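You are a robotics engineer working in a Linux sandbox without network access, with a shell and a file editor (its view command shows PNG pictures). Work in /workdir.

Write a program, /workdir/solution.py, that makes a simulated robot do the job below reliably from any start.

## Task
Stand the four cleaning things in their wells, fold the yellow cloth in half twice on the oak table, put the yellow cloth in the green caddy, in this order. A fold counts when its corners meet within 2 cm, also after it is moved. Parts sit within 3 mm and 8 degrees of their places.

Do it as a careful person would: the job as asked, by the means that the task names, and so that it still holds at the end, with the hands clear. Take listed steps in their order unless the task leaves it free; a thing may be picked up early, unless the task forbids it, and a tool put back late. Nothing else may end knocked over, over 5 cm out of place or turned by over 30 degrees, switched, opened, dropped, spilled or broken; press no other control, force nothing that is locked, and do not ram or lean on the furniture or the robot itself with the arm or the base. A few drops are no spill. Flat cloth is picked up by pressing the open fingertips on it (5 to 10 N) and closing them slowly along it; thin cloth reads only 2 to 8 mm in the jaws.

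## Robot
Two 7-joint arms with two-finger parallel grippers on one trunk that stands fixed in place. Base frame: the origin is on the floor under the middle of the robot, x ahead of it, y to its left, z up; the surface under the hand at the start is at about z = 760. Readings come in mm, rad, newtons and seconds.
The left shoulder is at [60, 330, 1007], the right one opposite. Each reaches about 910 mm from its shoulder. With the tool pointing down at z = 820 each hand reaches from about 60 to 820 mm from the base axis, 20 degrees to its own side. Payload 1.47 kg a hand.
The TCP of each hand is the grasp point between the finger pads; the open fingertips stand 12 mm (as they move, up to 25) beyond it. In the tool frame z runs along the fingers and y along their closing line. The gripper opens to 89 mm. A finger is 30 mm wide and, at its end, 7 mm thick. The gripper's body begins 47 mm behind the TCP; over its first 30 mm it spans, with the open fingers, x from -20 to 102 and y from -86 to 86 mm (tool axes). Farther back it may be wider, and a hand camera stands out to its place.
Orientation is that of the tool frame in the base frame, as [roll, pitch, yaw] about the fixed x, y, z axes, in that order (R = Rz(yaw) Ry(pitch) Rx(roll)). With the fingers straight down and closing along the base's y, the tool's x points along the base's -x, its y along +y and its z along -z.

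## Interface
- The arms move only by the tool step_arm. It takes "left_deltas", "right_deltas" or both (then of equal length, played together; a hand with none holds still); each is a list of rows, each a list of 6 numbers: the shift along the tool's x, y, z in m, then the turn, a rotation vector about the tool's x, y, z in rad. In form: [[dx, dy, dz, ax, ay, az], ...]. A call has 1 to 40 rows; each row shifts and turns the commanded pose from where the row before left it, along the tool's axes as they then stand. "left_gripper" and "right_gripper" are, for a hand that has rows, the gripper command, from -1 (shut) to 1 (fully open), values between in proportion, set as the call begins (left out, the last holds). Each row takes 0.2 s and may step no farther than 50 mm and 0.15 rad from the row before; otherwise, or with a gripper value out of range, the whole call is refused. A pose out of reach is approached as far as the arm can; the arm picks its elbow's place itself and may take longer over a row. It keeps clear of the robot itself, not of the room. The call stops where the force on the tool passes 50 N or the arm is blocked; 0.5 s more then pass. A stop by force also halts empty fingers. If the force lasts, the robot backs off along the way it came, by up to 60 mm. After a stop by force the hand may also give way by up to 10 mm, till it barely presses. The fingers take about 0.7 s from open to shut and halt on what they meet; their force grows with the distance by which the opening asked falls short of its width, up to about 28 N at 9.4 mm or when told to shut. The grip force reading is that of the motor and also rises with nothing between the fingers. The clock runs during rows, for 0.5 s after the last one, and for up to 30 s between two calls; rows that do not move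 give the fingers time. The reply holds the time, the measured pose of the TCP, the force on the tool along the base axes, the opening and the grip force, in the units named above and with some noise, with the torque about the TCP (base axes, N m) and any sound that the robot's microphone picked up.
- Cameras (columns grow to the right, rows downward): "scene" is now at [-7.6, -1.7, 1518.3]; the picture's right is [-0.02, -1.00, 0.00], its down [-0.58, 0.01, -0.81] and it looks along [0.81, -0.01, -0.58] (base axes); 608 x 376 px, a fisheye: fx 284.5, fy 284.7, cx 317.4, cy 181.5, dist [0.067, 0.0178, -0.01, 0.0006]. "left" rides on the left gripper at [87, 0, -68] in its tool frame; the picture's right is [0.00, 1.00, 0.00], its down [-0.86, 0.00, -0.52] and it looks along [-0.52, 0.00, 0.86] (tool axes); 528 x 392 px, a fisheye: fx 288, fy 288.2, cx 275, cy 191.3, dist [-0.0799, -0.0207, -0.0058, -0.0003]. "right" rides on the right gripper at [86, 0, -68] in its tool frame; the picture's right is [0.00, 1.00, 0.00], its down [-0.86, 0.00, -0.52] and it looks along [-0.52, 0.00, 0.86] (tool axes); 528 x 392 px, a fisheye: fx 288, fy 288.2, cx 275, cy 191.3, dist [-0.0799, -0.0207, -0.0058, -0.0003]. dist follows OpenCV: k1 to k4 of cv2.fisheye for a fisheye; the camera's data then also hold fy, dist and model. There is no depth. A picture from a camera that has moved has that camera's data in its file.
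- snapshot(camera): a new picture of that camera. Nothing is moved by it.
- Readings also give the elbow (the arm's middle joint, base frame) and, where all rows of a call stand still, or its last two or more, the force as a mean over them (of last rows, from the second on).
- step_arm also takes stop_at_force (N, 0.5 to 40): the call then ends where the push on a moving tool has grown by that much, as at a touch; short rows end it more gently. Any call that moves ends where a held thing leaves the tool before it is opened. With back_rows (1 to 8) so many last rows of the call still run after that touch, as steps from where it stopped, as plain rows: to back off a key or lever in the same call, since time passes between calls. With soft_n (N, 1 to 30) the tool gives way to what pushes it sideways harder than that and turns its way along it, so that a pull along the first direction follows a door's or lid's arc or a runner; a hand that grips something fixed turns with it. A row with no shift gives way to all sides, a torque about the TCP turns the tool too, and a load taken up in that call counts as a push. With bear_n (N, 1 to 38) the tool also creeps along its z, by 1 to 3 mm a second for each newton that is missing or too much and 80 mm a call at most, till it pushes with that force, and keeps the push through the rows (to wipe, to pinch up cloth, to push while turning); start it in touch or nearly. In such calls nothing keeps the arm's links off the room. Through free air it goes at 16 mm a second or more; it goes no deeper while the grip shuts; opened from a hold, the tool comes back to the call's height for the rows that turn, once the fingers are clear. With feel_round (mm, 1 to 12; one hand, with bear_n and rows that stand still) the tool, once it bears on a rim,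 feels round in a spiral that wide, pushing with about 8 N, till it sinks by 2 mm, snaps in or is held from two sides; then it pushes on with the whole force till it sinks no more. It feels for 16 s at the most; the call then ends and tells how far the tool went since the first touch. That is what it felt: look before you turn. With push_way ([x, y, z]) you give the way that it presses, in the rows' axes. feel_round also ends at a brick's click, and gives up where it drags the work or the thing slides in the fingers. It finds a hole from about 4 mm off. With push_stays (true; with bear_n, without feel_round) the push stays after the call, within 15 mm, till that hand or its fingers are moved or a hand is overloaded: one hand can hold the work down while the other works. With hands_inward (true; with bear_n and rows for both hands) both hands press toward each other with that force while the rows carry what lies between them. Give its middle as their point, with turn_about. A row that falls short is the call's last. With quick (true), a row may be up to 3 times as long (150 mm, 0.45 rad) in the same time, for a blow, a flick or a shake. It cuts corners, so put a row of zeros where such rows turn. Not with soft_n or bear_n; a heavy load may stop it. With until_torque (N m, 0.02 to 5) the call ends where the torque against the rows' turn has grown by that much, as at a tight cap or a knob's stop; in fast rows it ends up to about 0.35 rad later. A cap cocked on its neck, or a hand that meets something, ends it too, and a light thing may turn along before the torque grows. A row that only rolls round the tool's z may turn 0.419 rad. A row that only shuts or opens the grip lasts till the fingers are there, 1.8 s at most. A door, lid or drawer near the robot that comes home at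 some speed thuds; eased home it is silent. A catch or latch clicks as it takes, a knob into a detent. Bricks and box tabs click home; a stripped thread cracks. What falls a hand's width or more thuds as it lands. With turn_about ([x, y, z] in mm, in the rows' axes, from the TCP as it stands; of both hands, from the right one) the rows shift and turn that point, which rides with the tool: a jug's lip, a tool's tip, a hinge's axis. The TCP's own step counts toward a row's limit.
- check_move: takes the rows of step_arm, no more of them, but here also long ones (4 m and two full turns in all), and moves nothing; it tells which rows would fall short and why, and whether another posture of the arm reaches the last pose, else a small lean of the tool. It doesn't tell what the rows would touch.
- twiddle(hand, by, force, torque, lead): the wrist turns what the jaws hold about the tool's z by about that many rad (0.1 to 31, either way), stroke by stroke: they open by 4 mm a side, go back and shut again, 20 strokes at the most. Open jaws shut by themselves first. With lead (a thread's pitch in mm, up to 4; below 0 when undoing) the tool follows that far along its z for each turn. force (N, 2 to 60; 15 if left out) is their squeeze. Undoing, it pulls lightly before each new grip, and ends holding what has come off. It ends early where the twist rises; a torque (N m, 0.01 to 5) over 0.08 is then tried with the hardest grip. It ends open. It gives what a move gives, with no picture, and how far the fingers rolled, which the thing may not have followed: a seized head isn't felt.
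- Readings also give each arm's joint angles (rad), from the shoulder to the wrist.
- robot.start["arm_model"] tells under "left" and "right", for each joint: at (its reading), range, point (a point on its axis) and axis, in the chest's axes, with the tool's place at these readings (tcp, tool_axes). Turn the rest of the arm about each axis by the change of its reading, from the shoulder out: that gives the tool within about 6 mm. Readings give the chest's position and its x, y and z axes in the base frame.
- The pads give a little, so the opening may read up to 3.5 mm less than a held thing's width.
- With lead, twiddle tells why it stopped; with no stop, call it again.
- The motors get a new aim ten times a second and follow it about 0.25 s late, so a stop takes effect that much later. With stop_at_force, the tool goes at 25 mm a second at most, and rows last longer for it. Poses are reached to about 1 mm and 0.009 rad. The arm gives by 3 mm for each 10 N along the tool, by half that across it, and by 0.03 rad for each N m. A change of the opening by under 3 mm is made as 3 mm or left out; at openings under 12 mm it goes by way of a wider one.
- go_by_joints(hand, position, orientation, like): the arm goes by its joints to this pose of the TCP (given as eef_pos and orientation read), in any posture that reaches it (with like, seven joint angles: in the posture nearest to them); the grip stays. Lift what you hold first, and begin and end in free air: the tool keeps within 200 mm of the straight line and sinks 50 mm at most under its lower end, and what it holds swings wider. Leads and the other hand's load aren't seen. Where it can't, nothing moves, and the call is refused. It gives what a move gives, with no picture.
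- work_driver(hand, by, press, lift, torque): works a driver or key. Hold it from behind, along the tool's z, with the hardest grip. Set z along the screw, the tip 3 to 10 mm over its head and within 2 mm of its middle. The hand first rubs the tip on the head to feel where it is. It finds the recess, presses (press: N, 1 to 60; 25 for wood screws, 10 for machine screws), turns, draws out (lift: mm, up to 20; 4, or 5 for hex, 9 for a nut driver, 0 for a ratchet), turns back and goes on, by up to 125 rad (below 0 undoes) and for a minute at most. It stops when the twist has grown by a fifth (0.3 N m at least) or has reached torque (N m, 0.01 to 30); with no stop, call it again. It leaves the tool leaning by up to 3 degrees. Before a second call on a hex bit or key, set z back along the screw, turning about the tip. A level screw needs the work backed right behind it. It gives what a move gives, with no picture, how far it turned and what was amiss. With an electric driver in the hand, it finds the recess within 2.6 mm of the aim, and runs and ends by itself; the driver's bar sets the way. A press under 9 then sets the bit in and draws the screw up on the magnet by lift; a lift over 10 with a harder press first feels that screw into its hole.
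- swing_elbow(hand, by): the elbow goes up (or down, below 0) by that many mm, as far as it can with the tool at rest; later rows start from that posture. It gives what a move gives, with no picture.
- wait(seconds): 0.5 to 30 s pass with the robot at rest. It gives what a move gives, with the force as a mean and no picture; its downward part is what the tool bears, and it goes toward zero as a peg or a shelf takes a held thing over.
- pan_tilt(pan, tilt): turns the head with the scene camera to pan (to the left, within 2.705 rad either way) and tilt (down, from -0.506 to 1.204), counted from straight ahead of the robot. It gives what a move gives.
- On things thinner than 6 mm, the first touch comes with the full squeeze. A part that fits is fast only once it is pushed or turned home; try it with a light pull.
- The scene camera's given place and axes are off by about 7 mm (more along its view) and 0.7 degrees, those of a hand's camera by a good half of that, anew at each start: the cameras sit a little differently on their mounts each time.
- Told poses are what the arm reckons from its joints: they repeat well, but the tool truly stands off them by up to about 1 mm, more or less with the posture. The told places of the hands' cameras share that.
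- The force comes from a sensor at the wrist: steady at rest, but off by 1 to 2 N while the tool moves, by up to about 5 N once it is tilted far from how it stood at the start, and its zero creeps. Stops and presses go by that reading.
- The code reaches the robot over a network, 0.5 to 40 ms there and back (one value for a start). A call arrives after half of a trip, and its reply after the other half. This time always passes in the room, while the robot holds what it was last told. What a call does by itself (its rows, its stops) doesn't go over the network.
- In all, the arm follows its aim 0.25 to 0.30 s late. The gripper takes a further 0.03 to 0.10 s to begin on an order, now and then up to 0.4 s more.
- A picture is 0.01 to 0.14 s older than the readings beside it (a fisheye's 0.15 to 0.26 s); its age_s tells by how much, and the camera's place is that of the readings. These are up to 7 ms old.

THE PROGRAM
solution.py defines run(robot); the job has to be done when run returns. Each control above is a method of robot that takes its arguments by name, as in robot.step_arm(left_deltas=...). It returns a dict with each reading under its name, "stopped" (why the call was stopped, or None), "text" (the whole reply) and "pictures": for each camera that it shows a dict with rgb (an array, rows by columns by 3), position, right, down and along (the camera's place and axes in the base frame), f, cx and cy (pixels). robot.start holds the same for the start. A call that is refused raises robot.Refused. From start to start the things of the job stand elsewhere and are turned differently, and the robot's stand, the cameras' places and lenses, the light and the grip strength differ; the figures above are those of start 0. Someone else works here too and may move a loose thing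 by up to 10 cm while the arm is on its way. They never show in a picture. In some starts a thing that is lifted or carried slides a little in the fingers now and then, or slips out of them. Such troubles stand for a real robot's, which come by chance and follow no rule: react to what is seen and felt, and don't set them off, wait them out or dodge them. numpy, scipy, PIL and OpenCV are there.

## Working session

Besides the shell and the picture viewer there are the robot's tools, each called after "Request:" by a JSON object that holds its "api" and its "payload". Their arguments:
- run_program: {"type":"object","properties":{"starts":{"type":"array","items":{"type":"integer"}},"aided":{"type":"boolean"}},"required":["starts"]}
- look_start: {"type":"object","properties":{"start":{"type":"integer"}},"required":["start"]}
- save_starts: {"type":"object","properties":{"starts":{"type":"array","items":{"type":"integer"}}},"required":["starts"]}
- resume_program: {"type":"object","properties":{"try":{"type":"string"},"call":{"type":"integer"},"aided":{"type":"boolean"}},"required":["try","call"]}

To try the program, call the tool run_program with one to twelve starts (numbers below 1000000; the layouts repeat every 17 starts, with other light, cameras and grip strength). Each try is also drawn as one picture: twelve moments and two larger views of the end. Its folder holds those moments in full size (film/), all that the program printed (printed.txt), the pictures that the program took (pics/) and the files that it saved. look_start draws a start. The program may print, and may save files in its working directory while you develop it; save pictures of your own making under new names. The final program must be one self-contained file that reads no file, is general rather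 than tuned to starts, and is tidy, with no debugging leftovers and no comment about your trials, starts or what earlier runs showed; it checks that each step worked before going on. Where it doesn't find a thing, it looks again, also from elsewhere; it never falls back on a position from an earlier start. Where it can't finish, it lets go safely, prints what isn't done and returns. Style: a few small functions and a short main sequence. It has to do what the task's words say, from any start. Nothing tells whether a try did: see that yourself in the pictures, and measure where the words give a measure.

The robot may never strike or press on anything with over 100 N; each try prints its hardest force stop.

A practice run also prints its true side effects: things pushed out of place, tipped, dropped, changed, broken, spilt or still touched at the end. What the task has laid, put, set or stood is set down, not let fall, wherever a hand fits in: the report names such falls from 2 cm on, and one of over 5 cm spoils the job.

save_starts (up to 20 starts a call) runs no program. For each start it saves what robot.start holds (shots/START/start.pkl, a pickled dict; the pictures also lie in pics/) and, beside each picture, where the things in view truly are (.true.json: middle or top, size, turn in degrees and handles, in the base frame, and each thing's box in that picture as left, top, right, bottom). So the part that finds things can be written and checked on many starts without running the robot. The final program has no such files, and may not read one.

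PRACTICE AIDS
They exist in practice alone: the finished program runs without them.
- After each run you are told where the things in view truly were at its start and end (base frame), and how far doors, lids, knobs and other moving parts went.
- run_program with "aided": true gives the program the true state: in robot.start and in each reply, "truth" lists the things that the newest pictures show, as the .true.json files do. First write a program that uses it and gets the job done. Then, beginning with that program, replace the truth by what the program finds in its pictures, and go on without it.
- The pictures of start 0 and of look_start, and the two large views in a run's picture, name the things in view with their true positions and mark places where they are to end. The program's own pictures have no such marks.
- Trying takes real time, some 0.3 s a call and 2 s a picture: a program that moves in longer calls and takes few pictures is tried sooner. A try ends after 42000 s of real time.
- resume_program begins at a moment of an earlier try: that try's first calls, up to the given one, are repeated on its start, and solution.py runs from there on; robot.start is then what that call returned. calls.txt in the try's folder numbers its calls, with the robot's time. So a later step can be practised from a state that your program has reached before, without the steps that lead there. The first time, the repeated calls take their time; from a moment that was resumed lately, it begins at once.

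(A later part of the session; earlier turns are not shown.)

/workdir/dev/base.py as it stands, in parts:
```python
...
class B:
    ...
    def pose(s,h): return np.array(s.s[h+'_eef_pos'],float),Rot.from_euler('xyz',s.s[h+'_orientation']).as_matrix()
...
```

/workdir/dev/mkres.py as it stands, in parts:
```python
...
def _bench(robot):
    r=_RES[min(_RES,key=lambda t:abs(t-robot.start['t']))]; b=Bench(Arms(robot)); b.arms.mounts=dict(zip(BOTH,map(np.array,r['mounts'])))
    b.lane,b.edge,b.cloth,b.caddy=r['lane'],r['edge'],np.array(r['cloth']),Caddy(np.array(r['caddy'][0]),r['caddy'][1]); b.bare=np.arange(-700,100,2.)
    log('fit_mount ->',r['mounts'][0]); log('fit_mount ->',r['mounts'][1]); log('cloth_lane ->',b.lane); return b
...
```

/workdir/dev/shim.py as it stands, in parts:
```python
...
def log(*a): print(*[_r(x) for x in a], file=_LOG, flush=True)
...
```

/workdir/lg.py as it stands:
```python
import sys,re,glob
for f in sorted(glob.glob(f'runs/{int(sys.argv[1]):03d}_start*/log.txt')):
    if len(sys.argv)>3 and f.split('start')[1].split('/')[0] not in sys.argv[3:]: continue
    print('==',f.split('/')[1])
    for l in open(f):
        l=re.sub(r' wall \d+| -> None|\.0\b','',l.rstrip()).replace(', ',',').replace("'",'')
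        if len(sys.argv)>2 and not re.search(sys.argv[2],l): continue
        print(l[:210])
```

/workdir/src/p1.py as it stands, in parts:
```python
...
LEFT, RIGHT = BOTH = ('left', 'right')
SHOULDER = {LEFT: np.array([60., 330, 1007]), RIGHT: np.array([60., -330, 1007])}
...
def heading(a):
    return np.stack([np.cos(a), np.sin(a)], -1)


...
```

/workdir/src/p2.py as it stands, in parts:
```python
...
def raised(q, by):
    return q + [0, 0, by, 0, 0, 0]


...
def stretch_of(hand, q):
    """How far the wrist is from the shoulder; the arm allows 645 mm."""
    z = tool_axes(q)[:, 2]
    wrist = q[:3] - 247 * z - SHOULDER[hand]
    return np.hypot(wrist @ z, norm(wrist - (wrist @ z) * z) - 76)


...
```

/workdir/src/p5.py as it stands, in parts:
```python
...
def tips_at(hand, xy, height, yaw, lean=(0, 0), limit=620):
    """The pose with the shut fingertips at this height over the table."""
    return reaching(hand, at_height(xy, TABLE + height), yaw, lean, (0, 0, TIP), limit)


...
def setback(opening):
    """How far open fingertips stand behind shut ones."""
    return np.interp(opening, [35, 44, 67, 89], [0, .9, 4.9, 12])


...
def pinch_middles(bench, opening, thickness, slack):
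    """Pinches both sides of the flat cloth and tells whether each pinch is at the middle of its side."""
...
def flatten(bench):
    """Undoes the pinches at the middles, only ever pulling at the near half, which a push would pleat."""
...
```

View /workdir/v/a.png

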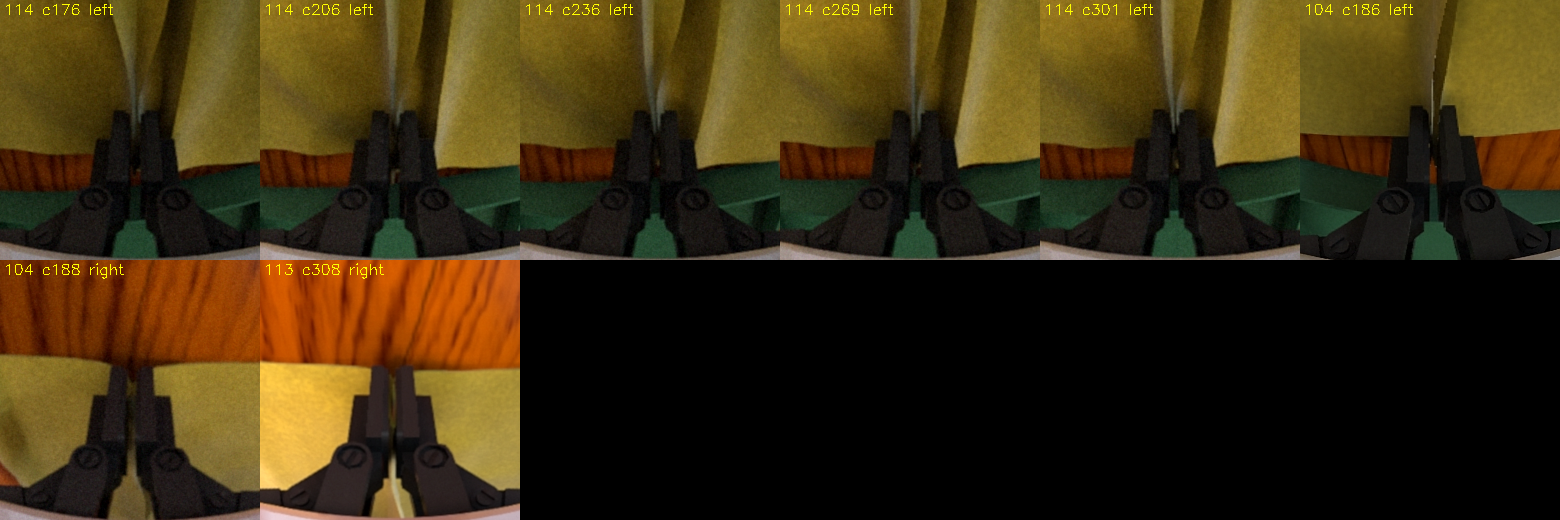

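```bash
cd /workdir; cat dev/mkres.py mkr.sh dev/res.py v.sh; cat dev/r4.py | head -30; sed -n '158,168p' runs/055_start114/calls.txt
```

```text
import sys,re,json,glob
# table of bench states for resumes, keyed by robot time
T={}
for a in sys.argv[1:]:
    d,c=a.split(':'); L=open(f'runs/{d}/log.txt').read()
    t=float([l.split()[1] for l in open(f'runs/{d}/calls.txt') if l.split()[0]==c][0])
    M=[json.loads(m) for m in re.findall(r'fit_mount -> (\[.*?\])',L)]; lane=float(re.search(r'cloth_lane -> (\S+)',L)[1])
    exec(open('dev/off.py').read()); P=pics('runs/'+d); V=[p['view'] for p in P[:8]]
    tr=[p for p in P if p['call']<=int(c)+4][-1]['truth']; cd=tr['green caddy']
    T[t]=dict(mounts=M,lane=lane,edge=float(front_edge(V)),caddy=(cd['centre'][:2],float(np.radians(cd['yaw']))),cloth=tr['yellow cloth']['centre'][:2])
open('dev/res.py','w').write(f'''_RES={T!r}
def _bench(robot):
    r=_RES[min(_RES,key=lambda t:abs(t-robot.start['t']))]; b=Bench(Arms(robot)); b.arms.mounts=dict(zip(BOTH,map(np.array,r['mounts'])))
    b.lane,b.edge,b.cloth,b.caddy=r['lane'],r['edge'],np.array(r['cloth']),Caddy(np.array(r['caddy'][0]),r['caddy'][1]); b.bare=np.arange(-700,100,2.)
    log('fit_mount ->',r['mounts'][0]); log('fit_mount ->',r['mounts'][1]); log('cloth_lane ->',b.lane); return b
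''')
print(T)
#!/bin/bash
# usage: mkr.sh main 'extra code' : build for a resume
cd /workdir; cat src/p?.py dev/shim.py dev/m4.py dev/res.py dev/$1.py > solution.py; echo "$2" >> solution.py
python -c "import ast;ast.parse(open('solution.py').read())" && wc -l solution.py
_RES={259.5: {'mounts': [[2.62, 0.27, 6.15, -3.0, -1.59, -0.24], [-2.84, -1.03, 0.36, 1.87, -1.76, 1.7]], 'lane': -253.3, 'edge': 435.5, 'caddy': ([571.0, 47.0], -1.5184364492350666), 'cloth': [485.0, -187.0]}, 286.5: {'mounts': [[2.69, 0.23, -7.02, 0.88, 1.32, 0.26], [1.34, -0.83, -2.09, 1.34, -1.5, 0.81]], 'lane': -288.1, 'edge': 385.5, 'caddy': ([547.0, 8.0], -1.5533430342749532), 'cloth': [457.0, -222.0]}, 316.5: {'mounts': [[1.53, -1.41, -5.71, -0.46, -2.95, 0.9], [2.89, -1.84, -9.18, 0.49, -1.16, 1.09]], 'lane': -329.8, 'edge': 432.5, 'caddy': ([569.0, -22.0], -1.413716694115407), 'cloth': [472.0, -265.0]}}
def _bench(robot):
    r=_RES[min(_RES,key=lambda t:abs(t-robot.start['t']))]; b=Bench(Arms(robot)); b.arms.mounts=dict(zip(BOTH,map(np.array,r['mounts'])))
    b.lane,b.edge,b.cloth,b.caddy=r['lane'],r['edge'],np.array(r['cloth']),Caddy(np.array(r['caddy'][0]),r['caddy'][1]); b.bare=np.arange(-700,100,2.)
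    log('fit_mount ->',r['mounts'][0]); log('fit_mount ->',r['mounts'][1]); log('cloth_lane ->',b.lane); return b
#!/bin/bash
# v.sh RUN [cols] [scale]: log and pictures of a resumed run
cd /workdir; date; python lg.py $1 | cut -c1-190 | tail -n +5; python dev/rr.py ${3:-0.9} $1 && python - <<F
import cv2,numpy as np
im=cv2.imread('/workdir/v/a.png'); h=im.shape[0]; n=im.shape[1]//h; c=${2:-4}; T=[im[:,i*h:(i+1)*h] for i in range(n)]; T+=[0*T[0]]*(-n%c)
cv2.imwrite('/workdir/v/a.png',np.vstack([np.hstack(T[i:i+c]) for i in range(0,len(T),c)]))
F
def watch_tray(b):
    yaw=wrap(b.caddy.yaw+pi,-2*pi)
    b.arms.move({RIGHT:reaching(RIGHT,at_height(b.caddy.point(29+270),900),yaw,.6*heading(yaw),CAMERA)},opening=88)
def lay_in_tray(b):
    arms=b.arms
    def laying(on,height,lean=0,side=0,roll=0):
        tray=b.caddy.point(29); yaw=wrap(b.caddy.yaw,azimuth(LEFT,tray)-pi-.4,pi); way=heading(yaw-pi/2)
        return {LEFT: tips_at(LEFT, tray + on * way + (SIDE / 4 - INSET - side) * heading(yaw), TRAY - TABLE + height, yaw, -lean * way-roll*heading(yaw), 640)}
    arms.move({LEFT: tips_at(LEFT, arms.pose(LEFT)[:2] + [0, 40], 270, ACROSS)}, stride=30)
    c=b.caddy; log('moved',b.follow_caddy(arms.look(LEFT)),b.caddy.middle-c.middle); b.caddy=c
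    arms.move(laying(LAY[0][0][0], 250), stride=30)
    watch_tray(b)
    for part in LAY:
        arms.move(*(laying(*p) for p in part),stride=18); log('   lay',*_hands([LEFT])); arms.look(RIGHT)
    arms.stay([LEFT], opening=22)
    arms.move(*(laying(*p) for p in OUT),stride=15)
    arms.look(RIGHT)
LAY=[[(-85,165,.1,15)],[(-80,145,.15,15),(-35,115,.4,10)],[(10,72,.5,3)],[(38,36,.45),(52,10,.35)]]; OUT=[(64,26,.35),(74,55,.35),(74,170,.2)]
def _body(robot):
    bench=_bench(robot); x,y,_=tips_of(bench.arms.pose(LEFT))
    bench.arms.move(*(pitched(bench, x + on, y, height, pitch) for on, height, pitch in ((5, 60, .7), (35, 130, 1.2), (55, 200, 1.4))), stride=25)
    lay_in_tray(bench); look_at_caddy(bench); log('RESULT',*_tr('overlook',[]),*_tr('caddy',[]))
158 239.9 s step_arm
159 241.0 s step_arm
160 242.4 s step_arm
161 243.5 s step_arm
162 244.7 s step_arm
163 245.8 s step_arm
164 248.3 s step_arm
165 249.1 s go_by_joints
166 252.2 s step_arm
167 253.2 s wait
168 253.3 s snapshot
```

```bash
cd /workdir; python dev/mkres.py 055_start114:165; cat > dev/r5.py <<'E'
def pinch_place(hand, xy, yaw, opening):
    outward = heading(yaw) * np.sign(heading(yaw) @ (xy - SHOULDER[hand][:2]))
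    for lean in np.arange(0, .6, .02):
        q = tips_at(hand, xy + min(8, 80 * lean) * outward, 15 * np.sin(lean) - setback(opening), yaw, lean * outward, 999)
        if stretch_of(hand, raised(q, 12)) < 646:
            break
    if hand==LEFT: log('   lean',lean,'stretch',stretch_of(hand,q))
    return q
def _body(robot):
    bench=_bench(robot); e=bench.edge
    for pull in (20,20,17,14,0):
        pinch_middles(bench,69,3.05,5.5); log('   pose',bench.arms.pose(LEFT))
        if pull: bench.edge=e+12-pull; flatten(bench); bench.edge=e
E
./mkr.sh r5 ''
```

```text
{249.1: {'mounts': [[2.76, 1.43, -5.78, 0.92, -0.49, -0.2], [-2.26, 1.48, -4.86, 0.11, 0.35, 2.07]], 'lane': -330.3, 'edge': 433.5, 'caddy': ([569.0, -22.0], -1.413716694115407), 'cloth': [570.0, -322.0]}}
1414 solution.py
```

Request:
{"api": "resume_program", "payload": {"try": "055_start114", "call": 165, "aided": true}}

```text
start 114: the program ran to its end; ended at 465 s after 144 calls; force stops 0; side effects: cc cloth is still touched; picture: runs/056_start114/film.png
truly, at the start (base frame, mm): green caddy middle [568.0, -21.0, 773.0], turned -81.0 degrees; screen spray middle [751.0, 321.0, 818.0], turned 107.0 degrees; alcohol bottle middle [546.0, 352.0, 805.0], turned 34.0 degrees; swab tube middle [536.0, 206.0, 804.0], turned 127.0 degrees; lens brush middle [669.0, 215.0, 805.0], turned -100.0 degrees; yellow cloth middle [608.0, -329.0, 776.0], its own corners [[602.0, -260.0, 770.0], [571.0, -327.0, 761.0], [608.0, -451.0, 764.0], [700.0, -263.0, 761.0]], 27% lying open; green caddy top [573.0, -50.0, 764.0], turned -81.0 degrees; fan tester switch middle [755.0, -42.0, 788.0], turned to -9.0 degrees (shut -9.0, open 9.0)
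truly, at the end (base frame, mm): green caddy middle [569.0, -22.0, 773.0], turned -81.0 degrees; swab tube middle [518.0, 65.0, 808.0], turned 146.0 degrees; lens brush middle [477.0, 59.0, 809.0], turned -105.0 degrees; yellow cloth middle [567.0, -329.0, 764.0], its own corners [[448.0, -180.0, 761.0], [452.0, -471.0, 762.0], [684.0, -475.0, 761.0], [681.0, -182.0, 761.0]], 81% lying open; green caddy top [574.0, -50.0, 764.0], turned -81.0 degrees; parts dish middle [765.0, -590.0, 770.0], turned -90.0 degrees; fan tester switch middle [755.0, -42.0, 788.0], turned to -9.0 degrees (shut -9.0, open 9.0); fan tester middle [790.0, -50.0, 776.0], turned -90.0 degrees; fan tester battery middle [832.0, -50.0, 771.0], turned -90.0 degrees; base cover middle [891.0, -369.0, 800.0], turned -94.0 degrees; power brick middle [891.0, -375.0, 780.0], turned -94.0 degrees; cross screwdriver middle [953.0, -261.0, 773.0], turned -29.0 degrees; cross screwdriver middle [505.0, -830.0, 775.0], turned -88.0 degrees; current dial middle [877.0, 23.0, 825.0], turned to -0.0 degrees (shut 0.0, open 240.0); quiet fan middle [969.0, -174.0, 765.0], turned 93.0 degrees; load switch middle [879.0, 81.0, 818.0], turned to -9.0 degrees (shut -9.0, open 9.0)
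truly, parts that move: fan tester switch turns from -9 (shut) to 9 (open) degrees: -9 at the start, -9 to -9 on the way, -9 at the end; load switch turns from -9 (shut) to 9 (open) degrees: -9 at the start, -9 to -9 on the way, -9 at the end; current dial turns from 0 (shut) to 240 (open) degrees: -0 at the start, -0 to -0 on the way, -0 at the end
```

```bash
cd /workdir; python lg.py 56 'lean|legs|pose|flatten|^pinch ->|EXC|XX' | cut -c1-150
```

```text
== 056_start114
   lean 0.04 stretch 645.3
pinch -> True T [[455,-170,761],[455,-461,762],[654,-469,761],[689,-182,761]] gaps [234,199,291,289] max 364 0.76 w 3.5 3.5 c 9 t 266
   legs [117.3,115.2] aim [144.5,144.5] act [143.3,144.2]
   pose [572.4,-186.5,790.6,-4.7,-0,-0]
flatten T [[416,-173,757],[416,-461,760],[662,-467,761],[710,-182,762]] gaps [294,246,288,289] max 405 0.95 c 32 t 298.4
   lean 0 stretch 643.3
pinch -> True T [[445,-173,761],[446,-464,762],[650,-470,761],[679,-180,761]] gaps [234,204,291,291] max 367 0.77 w 3.5 3.5 c 41 t 314.2
   legs [118.1,115.7] aim [146.1,145.9] act [147.1,145.7]
   pose [563.4,-184,790.5,-4.7,-0,-0]
   ! call 52 [] stopped in row 2 (right hand): the held thing left the tool; the commanded pose is now the measured one l[563.3,-183.5,821] F[0.4,-0.1
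flatten T [[417,-173,759],[415,-463,760],[653,-466,761],[710,-186,761]] gaps [293,238,290,286] max 405 0.95 c 65 t 344.6
   lean 0.02 stretch 643
pinch -> True T [[443,-174,761],[443,-465,762],[654,-471,761],[678,-181,761]] gaps [235,211,291,291] max 369 0.79 w 4 4 c 75 t 365
   legs [118.9,116.4] aim [146.5,145.5] act [145,144.4]
   pose [562.3,-187.9,789.4,-4.7,-0,-0]
flatten T [[419,-175,761],[419,-465,762],[662,-468,761],[711,-186,761]] gaps [292,243,290,286] max 404 0.95 c 98 t 395.6
   lean 0.02 stretch 643.7
pinch -> True T [[445,-177,761],[449,-467,762],[665,-472,761],[680,-181,762]] gaps [235,216,290,291] max 368 0.78 w 3.5 3.3 c 108 t 415.2
   legs [118.2,115.5] aim [146.3,146.8] act [144.2,145.5]
   pose [563.6,-187.6,789.9,-4.7,-0,-0]
flatten T [[421,-181,761],[423,-469,762],[676,-471,761],[711,-186,762]] gaps [290,253,288,287] max 404 0.95 c 131 t 445.6
   lean 0.04 stretch 643.2
pinch -> True T [[448,-180,761],[452,-471,762],[684,-475,761],[681,-182,761]] gaps [233,232,291,293] max 378 0.81 w 3.5 4.4 c 140 t 463.4
   legs [117.5,115.6] aim [144.9,144.6] act [144.5,144.6]
   pose [565.9,-190.8,790.3,-4.7,-0,-0]
```

```bash
cd /workdir; ls; cat mk.sh; wc -l src/*.py
```

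```text
__pycache__
dev
lg.py
mk.sh
mkr.sh
mont.py
old
pics
runs
shots
solution.py
src
start0
summ.py
tops.py
v
v.sh
#!/bin/bash
# usage: mk.sh [dev main]
cd /workdir
if [ -z "$1" ]; then cat src/p?.py > solution.py; else cat src/p?.py dev/shim.py dev/$1.py > solution.py; fi
python -c "import ast;ast.parse(open('solution.py').read())" && wc -l solution.py
  345 src/p1.py
  141 src/p2.py
  272 src/p3.py
   98 src/p4.py
  397 src/p5.py
   37 src/p6.py
 1290 total
```

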